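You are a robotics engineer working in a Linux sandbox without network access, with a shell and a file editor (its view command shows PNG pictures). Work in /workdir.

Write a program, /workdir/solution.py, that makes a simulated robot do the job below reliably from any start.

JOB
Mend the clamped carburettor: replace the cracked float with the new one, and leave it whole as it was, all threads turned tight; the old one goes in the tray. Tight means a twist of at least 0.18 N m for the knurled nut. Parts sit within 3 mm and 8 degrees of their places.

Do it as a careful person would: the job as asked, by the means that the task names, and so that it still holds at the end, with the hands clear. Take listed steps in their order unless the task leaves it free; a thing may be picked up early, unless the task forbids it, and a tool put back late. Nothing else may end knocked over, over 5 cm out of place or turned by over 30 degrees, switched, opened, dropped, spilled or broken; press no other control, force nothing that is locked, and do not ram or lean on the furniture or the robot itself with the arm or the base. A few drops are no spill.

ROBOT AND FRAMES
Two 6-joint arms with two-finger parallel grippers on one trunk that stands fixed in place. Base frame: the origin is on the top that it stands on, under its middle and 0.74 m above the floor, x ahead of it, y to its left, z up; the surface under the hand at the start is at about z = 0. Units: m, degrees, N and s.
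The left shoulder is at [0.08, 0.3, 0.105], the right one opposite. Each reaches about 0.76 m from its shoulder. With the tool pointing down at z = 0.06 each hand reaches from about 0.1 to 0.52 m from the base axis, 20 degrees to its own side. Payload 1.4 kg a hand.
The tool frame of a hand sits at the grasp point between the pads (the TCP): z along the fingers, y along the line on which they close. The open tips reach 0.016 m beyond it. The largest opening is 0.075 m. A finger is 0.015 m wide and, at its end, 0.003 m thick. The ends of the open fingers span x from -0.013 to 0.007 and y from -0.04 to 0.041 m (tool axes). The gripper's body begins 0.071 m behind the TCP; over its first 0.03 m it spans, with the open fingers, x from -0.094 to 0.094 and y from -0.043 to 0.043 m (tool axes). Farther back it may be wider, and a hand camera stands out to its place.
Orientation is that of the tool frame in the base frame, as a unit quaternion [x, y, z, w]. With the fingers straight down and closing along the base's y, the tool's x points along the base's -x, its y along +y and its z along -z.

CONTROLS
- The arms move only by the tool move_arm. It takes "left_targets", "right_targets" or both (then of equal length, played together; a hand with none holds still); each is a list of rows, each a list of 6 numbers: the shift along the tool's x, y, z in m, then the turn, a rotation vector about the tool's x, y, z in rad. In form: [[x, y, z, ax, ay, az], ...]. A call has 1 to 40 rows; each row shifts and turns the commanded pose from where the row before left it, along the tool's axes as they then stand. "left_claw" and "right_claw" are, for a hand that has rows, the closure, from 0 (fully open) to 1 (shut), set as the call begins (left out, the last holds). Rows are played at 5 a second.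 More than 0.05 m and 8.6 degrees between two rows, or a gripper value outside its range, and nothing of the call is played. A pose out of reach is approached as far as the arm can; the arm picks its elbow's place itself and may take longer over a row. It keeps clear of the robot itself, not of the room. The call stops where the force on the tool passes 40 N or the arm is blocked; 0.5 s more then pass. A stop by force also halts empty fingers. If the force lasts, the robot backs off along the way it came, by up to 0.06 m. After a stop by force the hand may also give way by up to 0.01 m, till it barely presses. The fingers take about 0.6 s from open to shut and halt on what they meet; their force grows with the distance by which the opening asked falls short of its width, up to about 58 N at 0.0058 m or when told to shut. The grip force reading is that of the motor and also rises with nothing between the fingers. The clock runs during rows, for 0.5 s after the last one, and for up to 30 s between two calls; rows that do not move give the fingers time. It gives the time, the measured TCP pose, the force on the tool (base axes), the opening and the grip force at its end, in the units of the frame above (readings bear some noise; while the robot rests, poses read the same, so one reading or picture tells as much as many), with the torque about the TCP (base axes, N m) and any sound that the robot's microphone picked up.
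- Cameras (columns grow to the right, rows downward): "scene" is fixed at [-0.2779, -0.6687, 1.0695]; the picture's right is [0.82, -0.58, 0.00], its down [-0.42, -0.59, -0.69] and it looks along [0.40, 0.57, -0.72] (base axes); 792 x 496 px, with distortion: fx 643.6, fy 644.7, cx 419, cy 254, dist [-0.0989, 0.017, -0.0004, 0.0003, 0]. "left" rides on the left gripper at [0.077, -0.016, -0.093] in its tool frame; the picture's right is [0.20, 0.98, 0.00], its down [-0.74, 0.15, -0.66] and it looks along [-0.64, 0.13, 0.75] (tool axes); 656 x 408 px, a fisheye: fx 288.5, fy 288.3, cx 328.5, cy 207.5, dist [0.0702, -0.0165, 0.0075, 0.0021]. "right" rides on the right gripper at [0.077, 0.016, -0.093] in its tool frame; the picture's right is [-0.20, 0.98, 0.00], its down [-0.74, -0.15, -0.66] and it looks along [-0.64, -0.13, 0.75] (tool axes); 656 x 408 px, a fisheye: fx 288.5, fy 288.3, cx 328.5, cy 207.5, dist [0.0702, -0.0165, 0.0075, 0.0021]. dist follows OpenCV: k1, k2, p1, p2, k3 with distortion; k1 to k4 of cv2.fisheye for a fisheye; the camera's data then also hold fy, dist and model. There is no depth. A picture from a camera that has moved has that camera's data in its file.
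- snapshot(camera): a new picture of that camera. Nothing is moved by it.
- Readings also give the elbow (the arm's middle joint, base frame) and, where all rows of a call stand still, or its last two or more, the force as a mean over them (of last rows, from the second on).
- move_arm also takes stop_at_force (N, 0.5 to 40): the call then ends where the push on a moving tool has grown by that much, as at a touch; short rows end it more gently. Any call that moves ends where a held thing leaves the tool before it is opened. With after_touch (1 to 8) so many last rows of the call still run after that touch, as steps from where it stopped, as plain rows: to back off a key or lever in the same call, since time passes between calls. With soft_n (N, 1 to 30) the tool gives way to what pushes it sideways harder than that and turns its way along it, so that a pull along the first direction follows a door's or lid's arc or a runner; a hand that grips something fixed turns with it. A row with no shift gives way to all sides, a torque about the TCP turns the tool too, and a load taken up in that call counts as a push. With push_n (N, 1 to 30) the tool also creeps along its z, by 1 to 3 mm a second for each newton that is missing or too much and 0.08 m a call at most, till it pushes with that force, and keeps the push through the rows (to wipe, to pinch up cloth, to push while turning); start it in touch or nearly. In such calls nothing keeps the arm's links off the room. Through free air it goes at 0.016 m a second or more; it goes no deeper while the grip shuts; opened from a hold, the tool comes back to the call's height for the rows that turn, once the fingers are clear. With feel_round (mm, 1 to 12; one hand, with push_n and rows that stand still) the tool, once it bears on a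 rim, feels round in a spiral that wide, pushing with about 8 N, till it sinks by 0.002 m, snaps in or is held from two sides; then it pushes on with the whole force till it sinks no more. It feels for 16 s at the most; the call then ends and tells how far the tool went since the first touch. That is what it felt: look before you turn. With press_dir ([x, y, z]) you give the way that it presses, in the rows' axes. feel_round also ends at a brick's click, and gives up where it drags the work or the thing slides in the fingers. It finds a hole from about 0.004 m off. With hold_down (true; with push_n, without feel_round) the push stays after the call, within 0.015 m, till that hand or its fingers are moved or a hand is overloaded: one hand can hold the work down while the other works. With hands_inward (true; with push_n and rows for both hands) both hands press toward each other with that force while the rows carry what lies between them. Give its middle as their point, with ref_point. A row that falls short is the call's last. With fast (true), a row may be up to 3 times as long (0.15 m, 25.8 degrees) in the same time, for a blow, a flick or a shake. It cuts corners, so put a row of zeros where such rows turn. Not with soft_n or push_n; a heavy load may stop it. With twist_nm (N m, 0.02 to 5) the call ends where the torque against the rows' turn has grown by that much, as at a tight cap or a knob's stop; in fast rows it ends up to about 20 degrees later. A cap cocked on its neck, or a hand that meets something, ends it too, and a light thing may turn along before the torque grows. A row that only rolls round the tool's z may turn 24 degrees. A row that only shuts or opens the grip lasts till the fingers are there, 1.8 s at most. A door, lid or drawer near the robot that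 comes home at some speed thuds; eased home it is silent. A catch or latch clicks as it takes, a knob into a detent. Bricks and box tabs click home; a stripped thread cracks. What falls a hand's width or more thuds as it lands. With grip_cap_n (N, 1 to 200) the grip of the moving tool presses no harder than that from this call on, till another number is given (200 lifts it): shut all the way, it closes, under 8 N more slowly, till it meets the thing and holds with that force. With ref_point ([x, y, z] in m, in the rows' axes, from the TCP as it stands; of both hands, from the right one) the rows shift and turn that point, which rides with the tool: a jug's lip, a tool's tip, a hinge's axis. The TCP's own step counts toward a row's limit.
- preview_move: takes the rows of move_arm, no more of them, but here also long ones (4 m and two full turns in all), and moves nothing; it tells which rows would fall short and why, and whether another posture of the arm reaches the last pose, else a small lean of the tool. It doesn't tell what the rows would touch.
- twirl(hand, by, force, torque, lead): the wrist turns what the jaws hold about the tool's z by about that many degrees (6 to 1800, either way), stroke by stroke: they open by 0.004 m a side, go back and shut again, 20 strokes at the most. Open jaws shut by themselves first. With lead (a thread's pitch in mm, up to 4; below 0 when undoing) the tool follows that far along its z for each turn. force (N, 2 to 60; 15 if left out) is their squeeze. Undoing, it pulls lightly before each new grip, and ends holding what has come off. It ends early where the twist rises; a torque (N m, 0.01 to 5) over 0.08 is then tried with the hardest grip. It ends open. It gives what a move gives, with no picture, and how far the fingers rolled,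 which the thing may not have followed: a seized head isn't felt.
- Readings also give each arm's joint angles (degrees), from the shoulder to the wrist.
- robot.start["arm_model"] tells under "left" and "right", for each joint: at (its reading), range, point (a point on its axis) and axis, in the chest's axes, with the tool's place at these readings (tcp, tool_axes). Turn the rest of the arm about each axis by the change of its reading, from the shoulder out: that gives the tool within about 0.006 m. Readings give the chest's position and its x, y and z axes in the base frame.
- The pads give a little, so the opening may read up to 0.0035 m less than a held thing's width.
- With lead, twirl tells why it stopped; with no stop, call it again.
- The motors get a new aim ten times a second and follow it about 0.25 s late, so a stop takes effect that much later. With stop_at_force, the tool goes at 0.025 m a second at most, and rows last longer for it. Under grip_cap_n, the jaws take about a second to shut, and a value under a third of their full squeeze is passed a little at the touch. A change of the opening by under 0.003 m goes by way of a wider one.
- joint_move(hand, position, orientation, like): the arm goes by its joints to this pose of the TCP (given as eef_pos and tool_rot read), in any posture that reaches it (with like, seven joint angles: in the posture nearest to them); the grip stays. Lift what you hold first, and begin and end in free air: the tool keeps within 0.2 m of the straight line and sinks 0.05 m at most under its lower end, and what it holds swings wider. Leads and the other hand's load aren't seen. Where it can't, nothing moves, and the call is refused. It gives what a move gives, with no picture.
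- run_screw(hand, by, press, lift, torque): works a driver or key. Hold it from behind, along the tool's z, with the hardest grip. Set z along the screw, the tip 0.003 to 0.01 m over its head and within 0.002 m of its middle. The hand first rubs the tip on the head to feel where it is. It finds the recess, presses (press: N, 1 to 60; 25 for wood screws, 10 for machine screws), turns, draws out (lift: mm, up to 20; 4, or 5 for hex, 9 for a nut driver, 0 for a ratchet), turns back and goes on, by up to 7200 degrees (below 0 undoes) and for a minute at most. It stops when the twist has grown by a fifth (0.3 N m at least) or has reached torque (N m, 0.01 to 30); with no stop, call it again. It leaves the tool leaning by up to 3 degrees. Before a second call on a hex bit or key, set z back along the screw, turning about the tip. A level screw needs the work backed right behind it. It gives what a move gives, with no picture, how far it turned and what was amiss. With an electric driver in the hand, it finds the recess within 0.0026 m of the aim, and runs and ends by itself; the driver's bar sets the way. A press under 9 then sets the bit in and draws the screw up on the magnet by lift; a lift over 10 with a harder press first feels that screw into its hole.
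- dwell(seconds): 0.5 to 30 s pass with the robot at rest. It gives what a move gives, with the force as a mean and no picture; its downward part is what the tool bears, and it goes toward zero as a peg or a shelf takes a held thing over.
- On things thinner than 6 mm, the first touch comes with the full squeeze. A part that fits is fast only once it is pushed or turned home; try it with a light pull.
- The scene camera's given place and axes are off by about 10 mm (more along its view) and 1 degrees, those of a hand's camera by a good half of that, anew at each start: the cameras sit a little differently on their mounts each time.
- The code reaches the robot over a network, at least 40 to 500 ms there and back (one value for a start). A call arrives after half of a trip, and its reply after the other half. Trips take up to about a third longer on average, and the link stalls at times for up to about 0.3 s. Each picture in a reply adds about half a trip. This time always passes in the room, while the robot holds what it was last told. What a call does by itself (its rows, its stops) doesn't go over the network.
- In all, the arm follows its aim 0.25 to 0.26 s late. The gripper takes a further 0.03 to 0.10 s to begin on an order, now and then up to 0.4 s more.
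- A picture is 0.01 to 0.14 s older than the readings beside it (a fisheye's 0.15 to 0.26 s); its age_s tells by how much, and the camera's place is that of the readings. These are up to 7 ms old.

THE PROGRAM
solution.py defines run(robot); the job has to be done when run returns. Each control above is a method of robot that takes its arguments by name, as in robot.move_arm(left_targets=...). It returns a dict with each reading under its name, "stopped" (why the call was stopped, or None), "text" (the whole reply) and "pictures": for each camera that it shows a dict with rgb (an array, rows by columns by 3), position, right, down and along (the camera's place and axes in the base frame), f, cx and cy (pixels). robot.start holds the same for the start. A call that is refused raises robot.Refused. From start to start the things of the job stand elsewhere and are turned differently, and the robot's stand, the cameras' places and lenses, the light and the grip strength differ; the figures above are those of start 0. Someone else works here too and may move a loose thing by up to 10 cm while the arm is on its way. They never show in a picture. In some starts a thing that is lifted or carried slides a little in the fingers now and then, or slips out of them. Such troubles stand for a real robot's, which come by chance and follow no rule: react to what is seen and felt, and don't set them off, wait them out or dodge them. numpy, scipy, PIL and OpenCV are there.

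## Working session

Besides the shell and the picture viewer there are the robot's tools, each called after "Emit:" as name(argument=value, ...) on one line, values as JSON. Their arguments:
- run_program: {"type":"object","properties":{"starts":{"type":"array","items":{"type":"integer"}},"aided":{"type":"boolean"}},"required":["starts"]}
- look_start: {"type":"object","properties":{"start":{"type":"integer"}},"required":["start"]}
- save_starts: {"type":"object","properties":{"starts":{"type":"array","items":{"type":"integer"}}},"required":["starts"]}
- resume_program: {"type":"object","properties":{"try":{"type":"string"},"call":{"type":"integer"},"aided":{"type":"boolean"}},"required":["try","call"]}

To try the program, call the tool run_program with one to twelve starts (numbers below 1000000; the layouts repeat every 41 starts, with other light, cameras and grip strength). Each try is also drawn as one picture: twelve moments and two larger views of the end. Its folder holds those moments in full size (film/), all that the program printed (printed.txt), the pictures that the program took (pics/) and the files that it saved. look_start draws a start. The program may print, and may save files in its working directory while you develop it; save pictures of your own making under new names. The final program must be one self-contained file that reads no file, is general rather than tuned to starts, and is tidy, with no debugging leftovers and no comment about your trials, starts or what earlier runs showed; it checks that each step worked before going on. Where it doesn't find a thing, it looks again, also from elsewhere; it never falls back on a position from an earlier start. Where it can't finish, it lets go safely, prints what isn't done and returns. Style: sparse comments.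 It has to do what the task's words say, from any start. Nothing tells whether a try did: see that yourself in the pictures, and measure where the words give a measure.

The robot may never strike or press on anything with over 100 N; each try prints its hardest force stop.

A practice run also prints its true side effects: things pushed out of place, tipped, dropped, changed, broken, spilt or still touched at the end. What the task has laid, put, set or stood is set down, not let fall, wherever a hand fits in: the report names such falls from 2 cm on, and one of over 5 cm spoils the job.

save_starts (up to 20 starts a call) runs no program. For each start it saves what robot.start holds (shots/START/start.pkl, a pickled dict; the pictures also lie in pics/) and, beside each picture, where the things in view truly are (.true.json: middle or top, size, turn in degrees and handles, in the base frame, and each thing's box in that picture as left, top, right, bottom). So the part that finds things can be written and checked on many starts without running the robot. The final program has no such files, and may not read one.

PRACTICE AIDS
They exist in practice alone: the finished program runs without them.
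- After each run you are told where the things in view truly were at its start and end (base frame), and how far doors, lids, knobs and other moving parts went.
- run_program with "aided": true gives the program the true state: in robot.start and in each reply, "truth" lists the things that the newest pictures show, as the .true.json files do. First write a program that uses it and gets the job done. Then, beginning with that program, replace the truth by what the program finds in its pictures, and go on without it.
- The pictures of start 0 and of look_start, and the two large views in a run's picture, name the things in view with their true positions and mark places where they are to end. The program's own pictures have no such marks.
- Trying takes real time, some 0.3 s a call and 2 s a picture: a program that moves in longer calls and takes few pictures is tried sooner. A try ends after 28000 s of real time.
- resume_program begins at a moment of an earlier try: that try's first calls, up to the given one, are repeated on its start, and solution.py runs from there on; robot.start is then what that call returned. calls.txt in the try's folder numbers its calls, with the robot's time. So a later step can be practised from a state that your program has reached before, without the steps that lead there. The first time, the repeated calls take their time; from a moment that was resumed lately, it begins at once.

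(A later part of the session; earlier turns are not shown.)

Emit:
run_program(starts=[1,2,3,7,8,9,10,17,27,30,33,35], aided=true)

```text
start 1: the program ran to its end; ended at 472 s after 200 calls; force stops 0; side effects: none; picture: runs/017_start1/film.png
truly, at the start (base frame, m): clamped carburettor middle [0.203, 0.025, 0.053], turned -147.0 degrees; new float middle [0.173, 0.235, 0.011], turned -52.0 degrees; float cup middle [0.203, 0.025, 0.083], turned -147.0 degrees; knurled nut middle [0.203, 0.025, 0.107], turned -147.0 degrees; scrap top [0.224, -0.238, 0.004], turned -115.0 degrees; choke knob middle [0.448, -0.318, 0.054], slid to 0.0 (shut 0.0, open 0.013); pilot jet middle [0.495, -0.315, 0.083], turned -70.0 degrees; idle screw middle [0.483, -0.352, 0.079], turned to 180.0 degrees (shut 0.0, open 540.0); throttle lever middle [0.47, -0.343, 0.047], turned to -0.0 degrees (shut 0.0, open 75.0); oily cotton waste middle [0.367, -0.234, 0.016]; carburettor leaflet middle [0.398, 0.216, 0.133], turned -91.0 degrees; stripped carburettor middle [0.493, -0.308, 0.046], turned -70.0 degrees; bowl screw middle [0.51, -0.189, 0.003], turned 72.0 degrees; bowl screw middle [0.56, -0.237, 0.003], turned 9.0 degrees; twin float middle [0.554, -0.201, 0.009], turned -67.0 degrees; tray middle [0.224, -0.238, 0.012], turned -115.0 degrees
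truly, at the end (base frame, m): clamped carburettor middle [0.203, 0.025, 0.053], turned -147.0 degrees; float cup middle [0.203, 0.025, 0.083], turned 86.0 degrees; knurled nut middle [0.203, 0.025, 0.107], turned 27.0 degrees; cracked float middle [0.225, -0.243, 0.015], turned 103.0 degrees; scrap top [0.225, -0.241, 0.004], turned -116.0 degrees; pebble middle [0.212, 0.447, 0.002], turned -40.0 degrees; sweet wrapper middle [0.233, 0.459, 0.0], its own corners [[0.211, 0.456, 0.0], [0.249, 0.445, 0.0], [0.255, 0.462, 0.0], [0.216, 0.474, 0.0]], 100% lying open; big screwdriver middle [0.307, -0.461, 0.013], turned 33.0 degrees; tray middle [0.225, -0.241, 0.012], turned -116.0 degrees; carburettor leaflet middle [0.398, 0.216, 0.133], turned -91.0 degrees; oily cotton waste middle [0.367, -0.234, 0.016]; choke knob middle [0.448, -0.318, 0.054], slid to 0.0 (shut 0.0, open 0.013); fallen leaf middle [0.02, 0.63, 0.002], turned 153.0 degrees; throttle lever middle [0.47, -0.343, 0.047], turned to -0.0 degrees (shut 0.0, open 75.0); idle screw middle [0.483, -0.352, 0.079], turned to 180.0 degrees (shut 0.0, open 540.0); pilot jet middle [0.495, -0.315, 0.083], turned -70.0 degrees
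truly, parts that move: choke knob slides from 0 (shut) to 13 (open) mm: 0 at the start, 0 to 0 on the way, 0 at the end; idle screw turns from 0 (shut) to 540 (open) degrees: 180 at the start, 180 to 180 on the way, 180 at the end; throttle lever turns from 0 (shut) to 75 (open) degrees: -0 at the start, -0 to -0 on the way, -0 at the end
[75] Trying again: the tray has been moved.
[79] Trying again: the tray has been moved.
[197] The nut took a twist of 0.38 N m.
[200] FINISHED
real 711.430899143219 robot 472.2

start 2: the program ran to its end; ended at 199 s after 83 calls; force stops 0; side effects: cf old is still touched; picture: runs/017_start2/film.png
truly, at the start (base frame, m): clamped carburettor middle [0.151, 0.01, 0.053], turned -87.0 degrees; new float middle [0.38, -0.062, 0.011], turned 155.0 degrees; float cup middle [0.151, 0.01, 0.083], turned -87.0 degrees; knurled nut middle [0.151, 0.01, 0.107], turned -87.0 degrees; scrap top [0.23, -0.157, 0.004], turned -107.0 degrees; choke knob middle [0.448, -0.268, 0.054], slid to 0.0 (shut 0.0, open 0.013); idle screw middle [0.483, -0.302, 0.079], turned to 180.0 degrees (shut 0.0, open 540.0); throttle lever middle [0.47, -0.293, 0.047], turned to -0.0 degrees (shut 0.0, open 75.0); pilot jet middle [0.495, -0.265, 0.083], turned -70.0 degrees; carburettor leaflet middle [0.428, 0.267, 0.133], turned -91.0 degrees; stripped carburettor middle [0.493, -0.258, 0.046], turned -70.0 degrees; oily cotton waste middle [0.367, -0.184, 0.016]; jet needle middle [0.57, -0.339, 0.001], turned -44.0 degrees; float pin middle [0.553, -0.374, 0.001], turned -37.0 degrees; bowl screw middle [0.51, -0.139, 0.003], turned 72.0 degrees; big screwdriver middle [0.307, -0.411, 0.013], turned 33.0 degrees
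truly, at the end (base frame, m): clamped carburettor middle [0.151, 0.01, 0.053], turned -88.0 degrees; new float middle [0.38, -0.062, 0.011], turned 155.0 degrees; float cup middle [0.243, 0.236, 0.017], turned -36.0 degrees; knurled nut middle [0.237, 0.132, 0.008], turned 33.0 degrees; cracked float middle [0.1, -0.129, 0.121], turned -125.0 degrees; scrap top [0.23, -0.157, 0.004], turned -107.0 degrees; big screwdriver middle [0.307, -0.411, 0.013], turned 33.0 degrees; tray middle [0.23, -0.157, 0.012], turned -107.0 degrees; oily cotton waste middle [0.367, -0.184, 0.016]; choke knob middle [0.448, -0.268, 0.054], slid to 0.0 (shut 0.0, open 0.013); throttle lever middle [0.47, -0.293, 0.047], turned to -0.0 degrees (shut 0.0, open 75.0); idle screw middle [0.483, -0.302, 0.079], turned to 180.0 degrees (shut 0.0, open 540.0); pilot jet middle [0.495, -0.265, 0.083], turned -70.0 degrees; fallen leaf middle [0.484, -0.502, 0.001], turned -120.0 degrees; stripped carburettor middle [0.493, -0.258, 0.046], turned -70.0 degrees; float bowl middle [0.572, -0.446, 0.02], turned -48.0 degrees
truly, parts that move: choke knob slides from 0 (shut) to 13 (open) mm: 0 at the start, 0 to 0 on the way, 0 at the end; idle screw turns from 0 (shut) to 540 (open) degrees: 180 at the start, 180 to 180 on the way, 180 at the end; throttle lever turns from 0 (shut) to 75 (open) degrees: -0 at the start, -0 to -0 on the way, -0 at the end
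[73] Trying again: the tray has been moved.
[77] Trying again: the tray has been moved.
[78] Trying again: the arm was held up.
[79] Trying again: the arm was held up.
[80] Trying again: the arm was held up.
[81] Trying again: the arm was held up.
[82] Trying again: the arm was held up.
[83] Trying again: the arm was held up.
[83] GAVE UP too many tries went wrong
real 361.8811922073364 robot 198.8

start 3: the program ran to its end; ended at 473 s after 193 calls; force stops 0; side effects: sweet wrapper on the floor; grit was pushed out of place; picture: runs/017_start3/film.png
truly, at the start (base frame, m): clamped carburettor middle [0.168, 0.059, 0.053], turned -112.0 degrees; new float middle [0.173, 0.198, 0.011], turned 138.0 degrees; float cup middle [0.168, 0.059, 0.083], turned -112.0 degrees; knurled nut middle [0.168, 0.059, 0.107], turned -112.0 degrees; idle screw middle [0.483, -0.252, 0.079], turned to 180.0 degrees (shut 0.0, open 540.0); choke knob middle [0.448, -0.218, 0.054], slid to 0.0 (shut 0.0, open 0.013); throttle lever middle [0.47, -0.243, 0.047], turned to -0.0 degrees (shut 0.0, open 75.0); carburettor leaflet middle [0.409, 0.324, 0.133], turned -105.0 degrees; stripped carburettor middle [0.493, -0.208, 0.046], turned -70.0 degrees; oily cotton waste middle [0.367, -0.134, 0.016]; float pin middle [0.553, -0.324, 0.001], turned -37.0 degrees; jet needle middle [0.57, -0.289, 0.001], turned -44.0 degrees; big screwdriver middle [0.307, -0.361, 0.013], turned 33.0 degrees; fallen leaf middle [0.484, -0.452, 0.001], turned -120.0 degrees; float bowl middle [0.572, -0.396, 0.02], turned -48.0 degrees; pebble middle [0.212, 0.547, 0.002], turned -40.0 degrees
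truly, at the end (base frame, m): clamped carburettor middle [0.168, 0.059, 0.053], turned -112.0 degrees; float cup middle [0.169, 0.059, 0.083], turned 5.0 degrees; knurled nut middle [0.168, 0.059, 0.107], turned 149.0 degrees; cracked float middle [0.17, -0.138, 0.015], turned -42.0 degrees; scrap top [0.172, -0.14, 0.004], turned -105.0 degrees; big screwdriver middle [0.307, -0.361, 0.013], turned 33.0 degrees; tray middle [0.172, -0.14, 0.012], turned -105.0 degrees; carburettor leaflet middle [0.348, 0.652, 0.133], turned -140.0 degrees; choke knob middle [0.448, -0.218, 0.054], slid to 0.0 (shut 0.0, open 0.013); idle screw middle [0.483, -0.252, 0.079], turned to 180.0 degrees (shut 0.0, open 540.0); throttle lever middle [0.47, -0.243, 0.047], turned to -0.0 degrees (shut 0.0, open 75.0); oily cotton waste middle [0.367, -0.134, 0.016]; pilot jet middle [0.495, -0.215, 0.083], turned -70.0 degrees; stripped carburettor middle [0.493, -0.208, 0.046], turned -70.0 degrees; float pin middle [0.553, -0.324, 0.001], turned -37.0 degrees; float bowl middle [0.572, -0.396, 0.02], turned -48.0 degrees
truly, parts that move: idle screw turns from 0 (shut) to 540 (open) degrees: 180 at the start, 180 to 180 on the way, 180 at the end; choke knob slides from 0 (shut) to 13 (open) mm: 0 at the start, 0 to 0 on the way, 0 at the end; throttle lever turns from 0 (shut) to 75 (open) degrees: -0 at the start, -0 to -0 on the way, -0 at the end
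[190] The nut took a twist of 0.39 N m.
[193] FINISHED
real 805.8566405773163 robot 473.3

start 7: the program ran to its end; ended at 492 s after 188 calls; force stops 0; side effects: none; picture: runs/017_start7/film.png
truly, at the start (base frame, m): clamped carburettor middle [0.225, 0.005, 0.053], turned -102.0 degrees; new float middle [0.289, 0.132, 0.011], turned 62.0 degrees; float cup middle [0.225, 0.005, 0.083], turned -102.0 degrees; knurled nut middle [0.225, 0.005, 0.107], turned -102.0 degrees; scrap top [0.175, -0.202, 0.004], turned -87.0 degrees; choke knob middle [0.448, -0.318, 0.054], slid to 0.0 (shut 0.0, open 0.013); pilot jet middle [0.495, -0.315, 0.083], turned -70.0 degrees; idle screw middle [0.483, -0.352, 0.079], turned to 180.0 degrees (shut 0.0, open 540.0); throttle lever middle [0.47, -0.343, 0.047], turned to -0.0 degrees (shut 0.0, open 75.0); oily cotton waste middle [0.367, -0.234, 0.016]; stripped carburettor middle [0.493, -0.308, 0.046], turned -70.0 degrees; carburettor leaflet middle [0.43, 0.22, 0.133], turned -90.0 degrees; bowl screw middle [0.51, -0.189, 0.003], turned 72.0 degrees; bowl screw middle [0.56, -0.237, 0.003], turned 9.0 degrees; twin float middle [0.554, -0.201, 0.009], turned -67.0 degrees; pebble middle [0.212, 0.447, 0.002], turned -40.0 degrees
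truly, at the end (base frame, m): clamped carburettor middle [0.225, 0.006, 0.053], turned -102.0 degrees; float cup middle [0.225, 0.006, 0.083], turned -109.0 degrees; knurled nut middle [0.225, 0.006, 0.107], turned 7.0 degrees; cracked float middle [0.186, -0.193, 0.015], turned 178.0 degrees; scrap top [0.176, -0.201, 0.004], turned -87.0 degrees; sweet wrapper middle [0.233, 0.459, 0.0], its own corners [[0.211, 0.456, 0.0], [0.249, 0.445, 0.0], [0.255, 0.462, 0.0], [0.216, 0.474, 0.0]], 100% lying open; big screwdriver middle [0.307, -0.461, 0.013], turned 33.0 degrees; tray middle [0.176, -0.201, 0.012], turned -87.0 degrees; oily cotton waste middle [0.367, -0.234, 0.016]; choke knob middle [0.448, -0.318, 0.054], slid to 0.0 (shut 0.0, open 0.013); throttle lever middle [0.47, -0.343, 0.047], turned to -0.0 degrees (shut 0.0, open 75.0); idle screw middle [0.483, -0.352, 0.079], turned to 180.0 degrees (shut 0.0, open 540.0); fallen leaf middle [0.02, 0.63, 0.002], turned 153.0 degrees; pilot jet middle [0.495, -0.315, 0.083], turned -70.0 degrees; carburettor leaflet middle [0.43, 0.22, 0.133], turned -90.0 degrees; stripped carburettor middle [0.493, -0.308, 0.046], turned -70.0 degrees
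truly, parts that move: choke knob slides from 0 (shut) to 13 (open) mm: 0 at the start, 0 to 0 on the way, 0 at the end; idle screw turns from 0 (shut) to 540 (open) degrees: 180 at the start, 180 to 180 on the way, 180 at the end; throttle lever turns from 0 (shut) to 75 (open) degrees: -0 at the start, -0 to -0 on the way, -0 at the end
[185] The nut took a twist of 0.35 N m.
[188] FINISHED
real 763.5666656494141 robot 491.4

start 8: the program ran to its end; ended at 318 s after 125 calls; force stops 1, the hardest at 40 N; side effects: cotton waste was pushed out of place; carburettor is still touched; picture: runs/017_start8/film.png
truly, at the start (base frame, m): clamped carburettor middle [0.164, 0.067, 0.053], turned -64.0 degrees; new float middle [0.175, 0.232, 0.011], turned -14.0 degrees; float cup middle [0.164, 0.067, 0.083], turned -64.0 degrees; knurled nut middle [0.164, 0.067, 0.107], turned -64.0 degrees; scrap top [0.159, -0.163, 0.004], turned -60.0 degrees; idle screw middle [0.433, -0.302, 0.079], turned to 180.0 degrees (shut 0.0, open 540.0); pilot jet middle [0.445, -0.265, 0.083], turned -70.0 degrees; choke knob middle [0.398, -0.268, 0.054], slid to 0.0 (shut 0.0, open 0.013); throttle lever middle [0.42, -0.293, 0.047], turned to -0.0 degrees (shut 0.0, open 75.0); stripped carburettor middle [0.443, -0.258, 0.046], turned -70.0 degrees; sweet wrapper middle [0.183, 0.509, 0.0], its own corners [[0.161, 0.506, 0.0], [0.199, 0.495, 0.0], [0.205, 0.512, 0.0], [0.166, 0.524, 0.0]], 100% lying open; pebble middle [0.162, 0.497, 0.002], turned -40.0 degrees; oily cotton waste middle [0.317, -0.184, 0.016]; jet needle middle [0.52, -0.339, 0.001], turned -44.0 degrees; float pin middle [0.503, -0.374, 0.001], turned -37.0 degrees; bowl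 screw middle [0.51, -0.187, 0.003], turned 9.0 degrees
truly, at the end (base frame, m): clamped carburettor middle [0.164, 0.067, 0.053], turned -64.0 degrees; new float middle [0.175, 0.232, 0.011], turned -14.0 degrees; float cup middle [0.304, -0.011, 0.017], turned -51.0 degrees; knurled nut middle [0.241, 0.191, 0.008], turned 94.0 degrees; cracked float middle [0.218, -0.053, 0.011], turned -125.0 degrees; scrap top [0.159, -0.163, 0.004], turned -60.0 degrees; idle screw middle [0.433, -0.302, 0.079], turned to 180.0 degrees (shut 0.0, open 540.0); pilot jet middle [0.445, -0.265, 0.083], turned -70.0 degrees; throttle lever middle [0.42, -0.293, 0.047], turned to -0.0 degrees (shut 0.0, open 75.0); choke knob middle [0.398, -0.268, 0.054], slid to 0.0 (shut 0.0, open 0.013); stripped carburettor middle [0.443, -0.258, 0.046], turned -70.0 degrees; jet needle middle [0.52, -0.339, 0.001], turned -44.0 degrees; float pin middle [0.503, -0.374, 0.001], turned -37.0 degrees; oily cotton waste middle [0.373, -0.192, 0.02]; bowl screw middle [0.51, -0.187, 0.003], turned 9.0 degrees; twin float middle [0.504, -0.151, 0.009], turned -67.0 degrees
truly, parts that move: idle screw turns from 0 (shut) to 540 (open) degrees: 180 at the start, 180 to 180 on the way, 180 at the end; choke knob slides from 0 (shut) to 13 (open) mm: 0 at the start, 0 to 0 on the way, 0 at the end; throttle lever turns from 0 (shut) to 75 (open) degrees: -0 at the start, -0 to -0 on the way, -0 at the end
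[86] Trying again: the tray was not where it had been.
[91] Trying again: the tray has been moved.
[93] Trying again: the tray is out of the left hand's reach.
[108] Trying again: the fingers missed the cracked float.
[114] Trying again: the cracked float has been moved.
[118] Trying again: the cracked float has been moved.
[122] Trying again: the cracked float has been moved.
[125] Trying again: the arm was held up.
[125] GAVE UP too many tries went wrong
real 525.5869014263153 robot 317.8

start 9: the program ran to its end; ended at 420 s after 184 calls; force stops 0; side effects: none; picture: runs/017_start9/film.png
truly, at the start (base frame, m): clamped carburettor middle [0.245, -0.118, 0.053], turned -111.0 degrees; new float middle [0.247, 0.017, 0.011], turned 33.0 degrees; float cup middle [0.245, -0.118, 0.083], turned -111.0 degrees; knurled nut middle [0.245, -0.118, 0.107], turned -111.0 degrees; scrap top [0.226, -0.334, 0.004], turned -86.0 degrees; oily cotton waste middle [0.367, -0.334, 0.016]; choke knob middle [0.448, -0.418, 0.054], slid to 0.0 (shut 0.0, open 0.013); sweet wrapper middle [0.233, 0.359, 0.0], its own corners [[0.211, 0.356, 0.0], [0.249, 0.345, 0.0], [0.255, 0.362, 0.0], [0.216, 0.374, 0.0]], 100% lying open; pebble middle [0.212, 0.347, 0.002], turned -40.0 degrees; bowl screw middle [0.51, -0.289, 0.003], turned 72.0 degrees; stripped carburettor middle [0.493, -0.408, 0.046], turned -70.0 degrees; plunger nut middle [0.528, -0.264, 0.006], turned -125.0 degrees; throttle lever middle [0.47, -0.443, 0.047], turned to -0.0 degrees (shut 0.0, open 75.0); idle screw middle [0.483, -0.452, 0.079], turned to 180.0 degrees (shut 0.0, open 540.0); twin float middle [0.554, -0.301, 0.009], turned -67.0 degrees; bowl screw middle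 [0.559, -0.245, 0.003], turned -69.0 degrees
truly, at the end (base frame, m): clamped carburettor middle [0.245, -0.118, 0.053], turned -111.0 degrees; new float middle [0.246, -0.119, 0.077], turned 48.0 degrees; float cup middle [0.245, -0.118, 0.083], turned -111.0 degrees; knurled nut middle [0.245, -0.118, 0.107], turned 55.0 degrees; cracked float middle [0.24, -0.322, 0.015], turned 132.0 degrees; scrap top [0.23, -0.332, 0.004], turned -85.0 degrees; pebble middle [0.212, 0.347, 0.002], turned -40.0 degrees; sweet wrapper middle [0.233, 0.359, 0.0], its own corners [[0.211, 0.356, 0.0], [0.249, 0.345, 0.0], [0.255, 0.362, 0.0], [0.216, 0.374, 0.0]], 100% lying open; tray middle [0.23, -0.332, 0.012], turned -85.0 degrees; oily cotton waste middle [0.367, -0.334, 0.016]; big screwdriver middle [0.307, -0.561, 0.013], turned 33.0 degrees; fallen leaf middle [0.02, 0.53, 0.002], turned 153.0 degrees; choke knob middle [0.448, -0.418, 0.054], slid to 0.0 (shut 0.0, open 0.013); throttle lever middle [0.47, -0.443, 0.047], turned to -0.0 degrees (shut 0.0, open 75.0); idle screw middle [0.483, -0.452, 0.079], turned to 180.0 degrees (shut 0.0, open 540.0); pilot jet middle [0.495, -0.415, 0.083], turned -70.0 degrees
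truly, parts that move: choke knob slides from 0 (shut) to 13 (open) mm: 0 at the start, 0 to 0 on the way, 0 at the end; throttle lever turns from 0 (shut) to 75 (open) degrees: -0 at the start, -0 to -0 on the way, -0 at the end; idle screw turns from 0 (shut) to 540 (open) degrees: 180 at the start, 180 to 180 on the way, 180 at the end
[181] The nut took a twist of 0.37 N m.
[184] FINISHED
real 648.0238144397736 robot 420.2

start 10: the program ran to its end; ended at 177 s after 86 calls; force stops 0; side effects: none; picture: runs/017_start10/film.png
truly, at the start (base frame, m): clamped carburettor middle [0.232, 0.008, 0.053], turned -48.0 degrees; new float middle [0.246, 0.175, 0.011], turned -38.0 degrees; float cup middle [0.232, 0.008, 0.083], turned -48.0 degrees; knurled nut middle [0.232, 0.008, 0.107], turned -48.0 degrees; choke knob middle [0.448, -0.318, 0.054], slid to 0.0 (shut 0.0, open 0.013); pilot jet middle [0.495, -0.315, 0.083], turned -70.0 degrees; idle screw middle [0.483, -0.352, 0.079], turned to 180.0 degrees (shut 0.0, open 540.0); throttle lever middle [0.47, -0.343, 0.047], turned to -0.0 degrees (shut 0.0, open 75.0); stripped carburettor middle [0.493, -0.308, 0.046], turned -70.0 degrees; oily cotton waste middle [0.367, -0.234, 0.016]; carburettor leaflet middle [0.426, 0.242, 0.133], turned -91.0 degrees; bowl screw middle [0.51, -0.189, 0.003], turned 72.0 degrees; bowl screw middle [0.56, -0.237, 0.003], turned 9.0 degrees; twin float middle [0.554, -0.201, 0.009], turned -67.0 degrees; pebble middle [0.212, 0.447, 0.002], turned -40.0 degrees; plunger nut middle [0.528, -0.164, 0.006], turned -125.0 degrees
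truly, at the end (base frame, m): clamped carburettor middle [0.232, 0.008, 0.053], turned -48.0 degrees; new float middle [0.246, 0.175, 0.011], turned -38.0 degrees; float cup middle [0.232, 0.008, 0.083], turned -53.0 degrees; knurled nut middle [0.32, -0.004, 0.013], turned -172.0 degrees; scrap top [0.185, -0.18, 0.004], turned -115.0 degrees; big screwdriver middle [0.307, -0.461, 0.013], turned 33.0 degrees; tray middle [0.185, -0.18, 0.012], turned -115.0 degrees; oily cotton waste middle [0.367, -0.234, 0.016]; choke knob middle [0.448, -0.318, 0.054], slid to 0.0 (shut 0.0, open 0.013); carburettor leaflet middle [0.426, 0.242, 0.133], turned -91.0 degrees; throttle lever middle [0.47, -0.343, 0.047], turned to -0.0 degrees (shut 0.0, open 75.0); idle screw middle [0.483, -0.352, 0.079], turned to 180.0 degrees (shut 0.0, open 540.0); pilot jet middle [0.495, -0.315, 0.083], turned -70.0 degrees; stripped carburettor middle [0.493, -0.308, 0.046], turned -70.0 degrees; plunger nut middle [0.528, -0.164, 0.006], turned -125.0 degrees; fallen leaf middle [0.484, -0.552, 0.001], turned -120.0 degrees
truly, parts that move: choke knob slides from 0 (shut) to 13 (open) mm: 0 at the start, 0 to 0 on the way, 0 at the end; idle screw turns from 0 (shut) to 540 (open) degrees: 180 at the start, 180 to 180 on the way, 180 at the end; throttle lever turns from 0 (shut) to 75 (open) degrees: -0 at the start, -0 to -0 on the way, -0 at the end
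[49] Trying again: the hand was held up at the nut.
[56] Trying again: the fingers missed the nut.
[61] Trying again: the fingers missed the nut.
[66] Trying again: the fingers missed the nut.
[71] Trying again: the fingers missed the nut.
[76] Trying again: the fingers missed the nut.
[81] Trying again: the fingers missed the nut.
[86] Trying again: the fingers missed the nut.
[86] GAVE UP too many tries went wrong
real 273.89507508277893 robot 177.1

start 17: the program ran to its end; ended at 510 s after 208 calls; force stops 0; side effects: none; picture: runs/017_start17/film.png
truly, at the start (base frame, m): clamped carburettor middle [0.24, -0.012, 0.053], turned -82.0 degrees; new float middle [0.221, 0.247, 0.011], turned 18.0 degrees; float cup middle [0.24, -0.012, 0.083], turned -82.0 degrees; knurled nut middle [0.24, -0.012, 0.107], turned -82.0 degrees; scrap top [0.183, -0.233, 0.004], turned -82.0 degrees; choke knob middle [0.448, -0.318, 0.054], slid to 0.0 (shut 0.0, open 0.013); pilot jet middle [0.495, -0.315, 0.083], turned -70.0 degrees; idle screw middle [0.483, -0.352, 0.079], turned to 180.0 degrees (shut 0.0, open 540.0); throttle lever middle [0.47, -0.343, 0.047], turned to -0.0 degrees (shut 0.0, open 75.0); oily cotton waste middle [0.367, -0.234, 0.016]; stripped carburettor middle [0.493, -0.308, 0.046], turned -70.0 degrees; carburettor leaflet middle [0.433, 0.23, 0.133], turned -86.0 degrees; bowl screw middle [0.51, -0.189, 0.003], turned 72.0 degrees; twin float middle [0.554, -0.201, 0.009], turned -67.0 degrees; pebble middle [0.212, 0.447, 0.002], turned -40.0 degrees; plunger nut middle [0.528, -0.164, 0.006], turned -125.0 degrees
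truly, at the end (base frame, m): clamped carburettor middle [0.24, -0.012, 0.053], turned -82.0 degrees; float cup middle [0.24, -0.012, 0.083], turned 49.0 degrees; knurled nut middle [0.24, -0.012, 0.107], turned -116.0 degrees; cracked float middle [0.187, -0.233, 0.015], turned -81.0 degrees; scrap top [0.183, -0.233, 0.004], turned -82.0 degrees; big screwdriver middle [0.307, -0.461, 0.013], turned 33.0 degrees; tray middle [0.183, -0.233, 0.012], turned -82.0 degrees; carburettor leaflet middle [0.433, 0.23, 0.133], turned -86.0 degrees; oily cotton waste middle [0.367, -0.234, 0.016]; choke knob middle [0.448, -0.318, 0.054], slid to 0.0 (shut 0.0, open 0.013); fallen leaf middle [0.02, 0.63, 0.002], turned 153.0 degrees; throttle lever middle [0.47, -0.343, 0.047], turned to -0.0 degrees (shut 0.0, open 75.0); idle screw middle [0.483, -0.352, 0.079], turned to 180.0 degrees (shut 0.0, open 540.0); pilot jet middle [0.495, -0.315, 0.083], turned -70.0 degrees; stripped carburettor middle [0.493, -0.308, 0.046], turned -70.0 degrees; fallen leaf middle [0.484, -0.552, 0.001], turned -120.0 degrees
truly, parts that move: choke knob slides from 0 (shut) to 13 (open) mm: 0 at the start, 0 to 0 on the way, 0 at the end; idle screw turns from 0 (shut) to 540 (open) degrees: 180 at the start, 180 to 180 on the way, 180 at the end; throttle lever turns from 0 (shut) to 75 (open) degrees: -0 at the start, -0 to -0 on the way, -0 at the end
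[74] Trying again: the tray has been moved.
[122] Trying again: the nut is out of the left hand's reach.
[205] The nut took a twist of 0.36 N m.
[208] FINISHED
real 806.6446011066437 robot 510.1

start 27: the program ran to its end; ended at 478 s after 207 calls; force stops 0; side effects: none; picture: runs/017_start27/film.png
truly, at the start (base frame, m): clamped carburettor middle [0.107, 0.143, 0.053], turned -77.0 degrees; new float middle [0.322, 0.04, 0.011], turned -35.0 degrees; float cup middle [0.107, 0.143, 0.083], turned -77.0 degrees; knurled nut middle [0.107, 0.143, 0.107], turned -77.0 degrees; scrap top [0.227, -0.158, 0.004], turned -63.0 degrees; idle screw middle [0.483, -0.252, 0.079], turned to 180.0 degrees (shut 0.0, open 540.0); choke knob middle [0.448, -0.218, 0.054], slid to 0.0 (shut 0.0, open 0.013); throttle lever middle [0.47, -0.243, 0.047], turned to -0.0 degrees (shut 0.0, open 75.0); pebble middle [0.212, 0.547, 0.002], turned -40.0 degrees; stripped carburettor middle [0.493, -0.208, 0.046], turned -70.0 degrees; sweet wrapper middle [0.233, 0.559, 0.0], its own corners [[0.211, 0.556, 0.0], [0.249, 0.545, 0.0], [0.255, 0.562, 0.0], [0.216, 0.574, 0.0]], 100% lying open; oily cotton waste middle [0.367, -0.134, 0.016]; carburettor leaflet middle [0.379, 0.312, 0.133], turned -88.0 degrees; float pin middle [0.553, -0.324, 0.001], turned -37.0 degrees; jet needle middle [0.57, -0.289, 0.001], turned -44.0 degrees; big screwdriver middle [0.307, -0.361, 0.013], turned 33.0 degrees
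truly, at the end (base frame, m): clamped carburettor middle [0.107, 0.143, 0.053], turned -77.0 degrees; float cup middle [0.107, 0.144, 0.083], turned -41.0 degrees; knurled nut middle [0.107, 0.143, 0.107], turned 80.0 degrees; cracked float middle [0.227, -0.154, 0.015], turned 18.0 degrees; scrap top [0.227, -0.158, 0.004], turned -63.0 degrees; big screwdriver middle [0.307, -0.361, 0.013], turned 33.0 degrees; carburettor leaflet middle [0.387, 0.315, 0.133], turned -87.0 degrees; sweet wrapper middle [0.233, 0.559, 0.0], its own corners [[0.211, 0.556, 0.0], [0.249, 0.545, 0.0], [0.255, 0.562, 0.0], [0.216, 0.574, 0.0]], 100% lying open; tray middle [0.227, -0.158, 0.012], turned -63.0 degrees; choke knob middle [0.448, -0.218, 0.054], slid to 0.0 (shut 0.0, open 0.013); idle screw middle [0.483, -0.252, 0.079], turned to 180.0 degrees (shut 0.0, open 540.0); throttle lever middle [0.47, -0.243, 0.047], turned to -0.0 degrees (shut 0.0, open 75.0); oily cotton waste middle [0.367, -0.134, 0.016]; pilot jet middle [0.495, -0.215, 0.083], turned -70.0 degrees; stripped carburettor middle [0.493, -0.208, 0.046], turned -70.0 degrees; float pin middle [0.553, -0.324, 0.001], turned -37.0 degrees
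truly, parts that move: idle screw turns from 0 (shut) to 540 (open) degrees: 180 at the start, 180 to 180 on the way, 180 at the end; choke knob slides from 0 (shut) to 13 (open) mm: 0 at the start, 0 to 0 on the way, 0 at the end; throttle lever turns from 0 (shut) to 75 (open) degrees: -0 at the start, -0 to -0 on the way, -0 at the end
[86] Trying again: the tray was not where it had been.
[204] The nut took a twist of 0.38 N m.
[207] FINISHED
real 738.0565736293793 robot 478.1

start 30: the program ran to its end; ended at 412 s after 187 calls; force stops 0; side effects: none; picture: runs/017_start30/film.png
truly, at the start (base frame, m): clamped carburettor middle [0.163, 0.093, 0.053], turned -109.0 degrees; new float middle [0.274, 0.069, 0.011], turned -179.0 degrees; float cup middle [0.163, 0.093, 0.083], turned -109.0 degrees; knurled nut middle [0.163, 0.093, 0.107], turned -109.0 degrees; scrap top [0.182, -0.131, 0.004], turned -102.0 degrees; idle screw middle [0.483, -0.252, 0.079], turned to 180.0 degrees (shut 0.0, open 540.0); choke knob middle [0.448, -0.218, 0.054], slid to 0.0 (shut 0.0, open 0.013); throttle lever middle [0.47, -0.243, 0.047], turned to -0.0 degrees (shut 0.0, open 75.0); carburettor leaflet middle [0.42, 0.32, 0.133], turned -89.0 degrees; stripped carburettor middle [0.493, -0.208, 0.046], turned -70.0 degrees; oily cotton waste middle [0.367, -0.134, 0.016]; float pin middle [0.553, -0.324, 0.001], turned -37.0 degrees; jet needle middle [0.57, -0.289, 0.001], turned -44.0 degrees; big screwdriver middle [0.307, -0.361, 0.013], turned 33.0 degrees; fallen leaf middle [0.484, -0.452, 0.001], turned -120.0 degrees; float bowl middle [0.572, -0.396, 0.02], turned -48.0 degrees
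truly, at the end (base frame, m): clamped carburettor middle [0.163, 0.093, 0.053], turned -109.0 degrees; float cup middle [0.163, 0.093, 0.083], turned -109.0 degrees; knurled nut middle [0.163, 0.093, 0.107], turned 59.0 degrees; cracked float middle [0.181, -0.126, 0.015], turned -57.0 degrees; scrap top [0.182, -0.131, 0.004], turned -102.0 degrees; big screwdriver middle [0.307, -0.361, 0.013], turned 33.0 degrees; carburettor leaflet middle [0.424, 0.322, 0.133], turned -88.0 degrees; tray middle [0.182, -0.131, 0.012], turned -102.0 degrees; choke knob middle [0.448, -0.218, 0.054], slid to 0.0 (shut 0.0, open 0.013); idle screw middle [0.483, -0.252, 0.079], turned to 180.0 degrees (shut 0.0, open 540.0); throttle lever middle [0.47, -0.243, 0.047], turned to -0.0 degrees (shut 0.0, open 75.0); oily cotton waste middle [0.367, -0.134, 0.016]; pilot jet middle [0.495, -0.215, 0.083], turned -70.0 degrees; stripped carburettor middle [0.493, -0.208, 0.046], turned -70.0 degrees; fallen leaf middle [0.02, 0.73, 0.002], turned 153.0 degrees; float pin middle [0.553, -0.324, 0.001], turned -37.0 degrees
truly, parts that move: idle screw turns from 0 (shut) to 540 (open) degrees: 180 at the start, 180 to 180 on the way, 180 at the end; choke knob slides from 0 (shut) to 13 (open) mm: 0 at the start, 0 to 0 on the way, 0 at the end; throttle lever turns from 0 (shut) to 75 (open) degrees: -0 at the start, -0 to -0 on the way, -0 at the end
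[184] The nut took a twist of 0.38 N m.
[187] FINISHED
real 648.600900888443 robot 412.4

start 33: the program ran to its end; ended at 487 s after 181 calls; force stops 0; side effects: none; picture: runs/017_start33/film.png
truly, at the start (base frame, m): clamped carburettor middle [0.218, 0.063, 0.053], turned -103.0 degrees; new float middle [0.185, 0.211, 0.011], turned 118.0 degrees; float cup middle [0.218, 0.063, 0.083], turned -103.0 degrees; knurled nut middle [0.218, 0.063, 0.107], turned -103.0 degrees; scrap top [0.194, -0.137, 0.004], turned -85.0 degrees; idle screw middle [0.483, -0.252, 0.079], turned to 180.0 degrees (shut 0.0, open 540.0); choke knob middle [0.448, -0.218, 0.054], slid to 0.0 (shut 0.0, open 0.013); throttle lever middle [0.47, -0.243, 0.047], turned to -0.0 degrees (shut 0.0, open 75.0); carburettor leaflet middle [0.42, 0.345, 0.133], turned -89.0 degrees; stripped carburettor middle [0.493, -0.208, 0.046], turned -70.0 degrees; oily cotton waste middle [0.367, -0.134, 0.016]; jet needle middle [0.57, -0.289, 0.001], turned -44.0 degrees; big screwdriver middle [0.307, -0.361, 0.013], turned 33.0 degrees; fallen leaf middle [0.484, -0.452, 0.001], turned -120.0 degrees; float bowl middle [0.572, -0.396, 0.02], turned -48.0 degrees; bowl screw middle [0.51, -0.089, 0.003], turned 72.0 degrees
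truly, at the end (base frame, m): clamped carburettor middle [0.218, 0.063, 0.053], turned -103.0 degrees; float cup middle [0.217, 0.062, 0.083], turned -72.0 degrees; knurled nut middle [0.218, 0.063, 0.107], turned 74.0 degrees; cracked float middle [0.198, -0.137, 0.015], turned -59.0 degrees; scrap top [0.194, -0.137, 0.004], turned -85.0 degrees; big screwdriver middle [0.307, -0.361, 0.013], turned 33.0 degrees; pebble middle [0.212, 0.547, 0.002], turned -40.0 degrees; sweet wrapper middle [0.233, 0.559, 0.0], its own corners [[0.211, 0.556, 0.0], [0.249, 0.545, 0.0], [0.255, 0.562, 0.0], [0.216, 0.574, 0.0]], 100% lying open; carburettor leaflet middle [0.42, 0.345, 0.133], turned -89.0 degrees; tray middle [0.194, -0.137, 0.012], turned -85.0 degrees; choke knob middle [0.448, -0.218, 0.054], slid to 0.0 (shut 0.0, open 0.013); fallen leaf middle [0.484, -0.452, 0.001], turned -120.0 degrees; idle screw middle [0.483, -0.252, 0.079], turned to 180.0 degrees (shut 0.0, open 540.0); throttle lever middle [0.47, -0.243, 0.047], turned to -0.0 degrees (shut 0.0, open 75.0); oily cotton waste middle [0.367, -0.134, 0.016]; pilot jet middle [0.495, -0.215, 0.083], turned -70.0 degrees
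truly, parts that move: idle screw turns from 0 (shut) to 540 (open) degrees: 180 at the start, 180 to 180 on the way, 180 at the end; choke knob slides from 0 (shut) to 13 (open) mm: 0 at the start, 0 to 0 on the way, 0 at the end; throttle lever turns from 0 (shut) to 75 (open) degrees: -0 at the start, -0 to -0 on the way, -0 at the end
[178] The nut took a twist of 0.34 N m.
[181] FINISHED
real 712.2495701313019 robot 486.9

start 35: the program ran to its end; ended at 380 s after 135 calls; force stops 0; side effects: cf old is still touched; picture: runs/017_start35/film.png
truly, at the start (base frame, m): clamped carburettor middle [0.091, 0.145, 0.053], turned -98.0 degrees; new float middle [0.196, 0.103, 0.011], turned 135.0 degrees; float cup middle [0.091, 0.145, 0.083], turned -98.0 degrees; knurled nut middle [0.091, 0.145, 0.107], turned -98.0 degrees; scrap top [0.247, -0.124, 0.004], turned -175.0 degrees; choke knob middle [0.448, -0.318, 0.054], slid to 0.0 (shut 0.0, open 0.013); pilot jet middle [0.495, -0.315, 0.083], turned -70.0 degrees; carburettor leaflet middle [0.411, 0.254, 0.133], turned -91.0 degrees; idle screw middle [0.483, -0.352, 0.079], turned to 180.0 degrees (shut 0.0, open 540.0); throttle lever middle [0.47, -0.343, 0.047], turned to -0.0 degrees (shut 0.0, open 75.0); oily cotton waste middle [0.367, -0.234, 0.016]; stripped carburettor middle [0.493, -0.308, 0.046], turned -70.0 degrees; bowl screw middle [0.51, -0.189, 0.003], turned 72.0 degrees; bowl screw middle [0.56, -0.237, 0.003], turned 9.0 degrees; twin float middle [0.554, -0.201, 0.009], turned -67.0 degrees; plunger nut middle [0.528, -0.164, 0.006], turned -125.0 degrees
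truly, at the end (base frame, m): clamped carburettor middle [0.091, 0.145, 0.053], turned -98.0 degrees; new float middle [0.196, 0.103, 0.011], turned 135.0 degrees; float cup middle [0.22, 0.237, 0.017], turned 20.0 degrees; knurled nut middle [0.152, -0.004, 0.008], turned -5.0 degrees; cracked float middle [0.186, 0.405, 0.132], turned -65.0 degrees; scrap top [0.247, -0.124, 0.004], turned -175.0 degrees; tray middle [0.247, -0.124, 0.012], turned -175.0 degrees; sweet wrapper middle [0.233, 0.459, 0.0], its own corners [[0.211, 0.456, 0.0], [0.249, 0.445, 0.0], [0.255, 0.462, 0.0], [0.216, 0.474, 0.0]], 100% lying open; oily cotton waste middle [0.367, -0.234, 0.016]; carburettor leaflet middle [0.411, 0.254, 0.133], turned -91.0 degrees; choke knob middle [0.448, -0.318, 0.054], slid to 0.0 (shut 0.0, open 0.013); fallen leaf middle [0.02, 0.63, 0.002], turned 153.0 degrees; pilot jet middle [0.495, -0.315, 0.083], turned -70.0 degrees; bowl screw middle [0.51, -0.189, 0.003], turned 72.0 degrees; throttle lever middle [0.47, -0.343, 0.047], turned to -0.0 degrees (shut 0.0, open 75.0); stripped carburettor middle [0.493, -0.308, 0.046], turned -70.0 degrees
truly, parts that move: choke knob slides from 0 (shut) to 13 (open) mm: 0 at the start, 0 to 0 on the way, 0 at the end; idle screw turns from 0 (shut) to 540 (open) degrees: 180 at the start, 180 to 180 on the way, 180 at the end; throttle lever turns from 0 (shut) to 75 (open) degrees: -0 at the start, -0 to -0 on the way, -0 at the end
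[75] Trying again: the tray was not where it had been.
[82] Trying again: the tray was not where it had been.
[86] Trying again: the cracked float slipped from the fingers.
[107] Trying again: the tray was not where it had been.
[114] Trying again: the tray was not where it had been.
[121] Trying again: the tray was not where it had been.
[128] Trying again: the tray was not where it had been.
[135] Trying again: the tray was not where it had been.
[135] GAVE UP too many tries went wrong
real 606.1950771808624 robot 379.4
```

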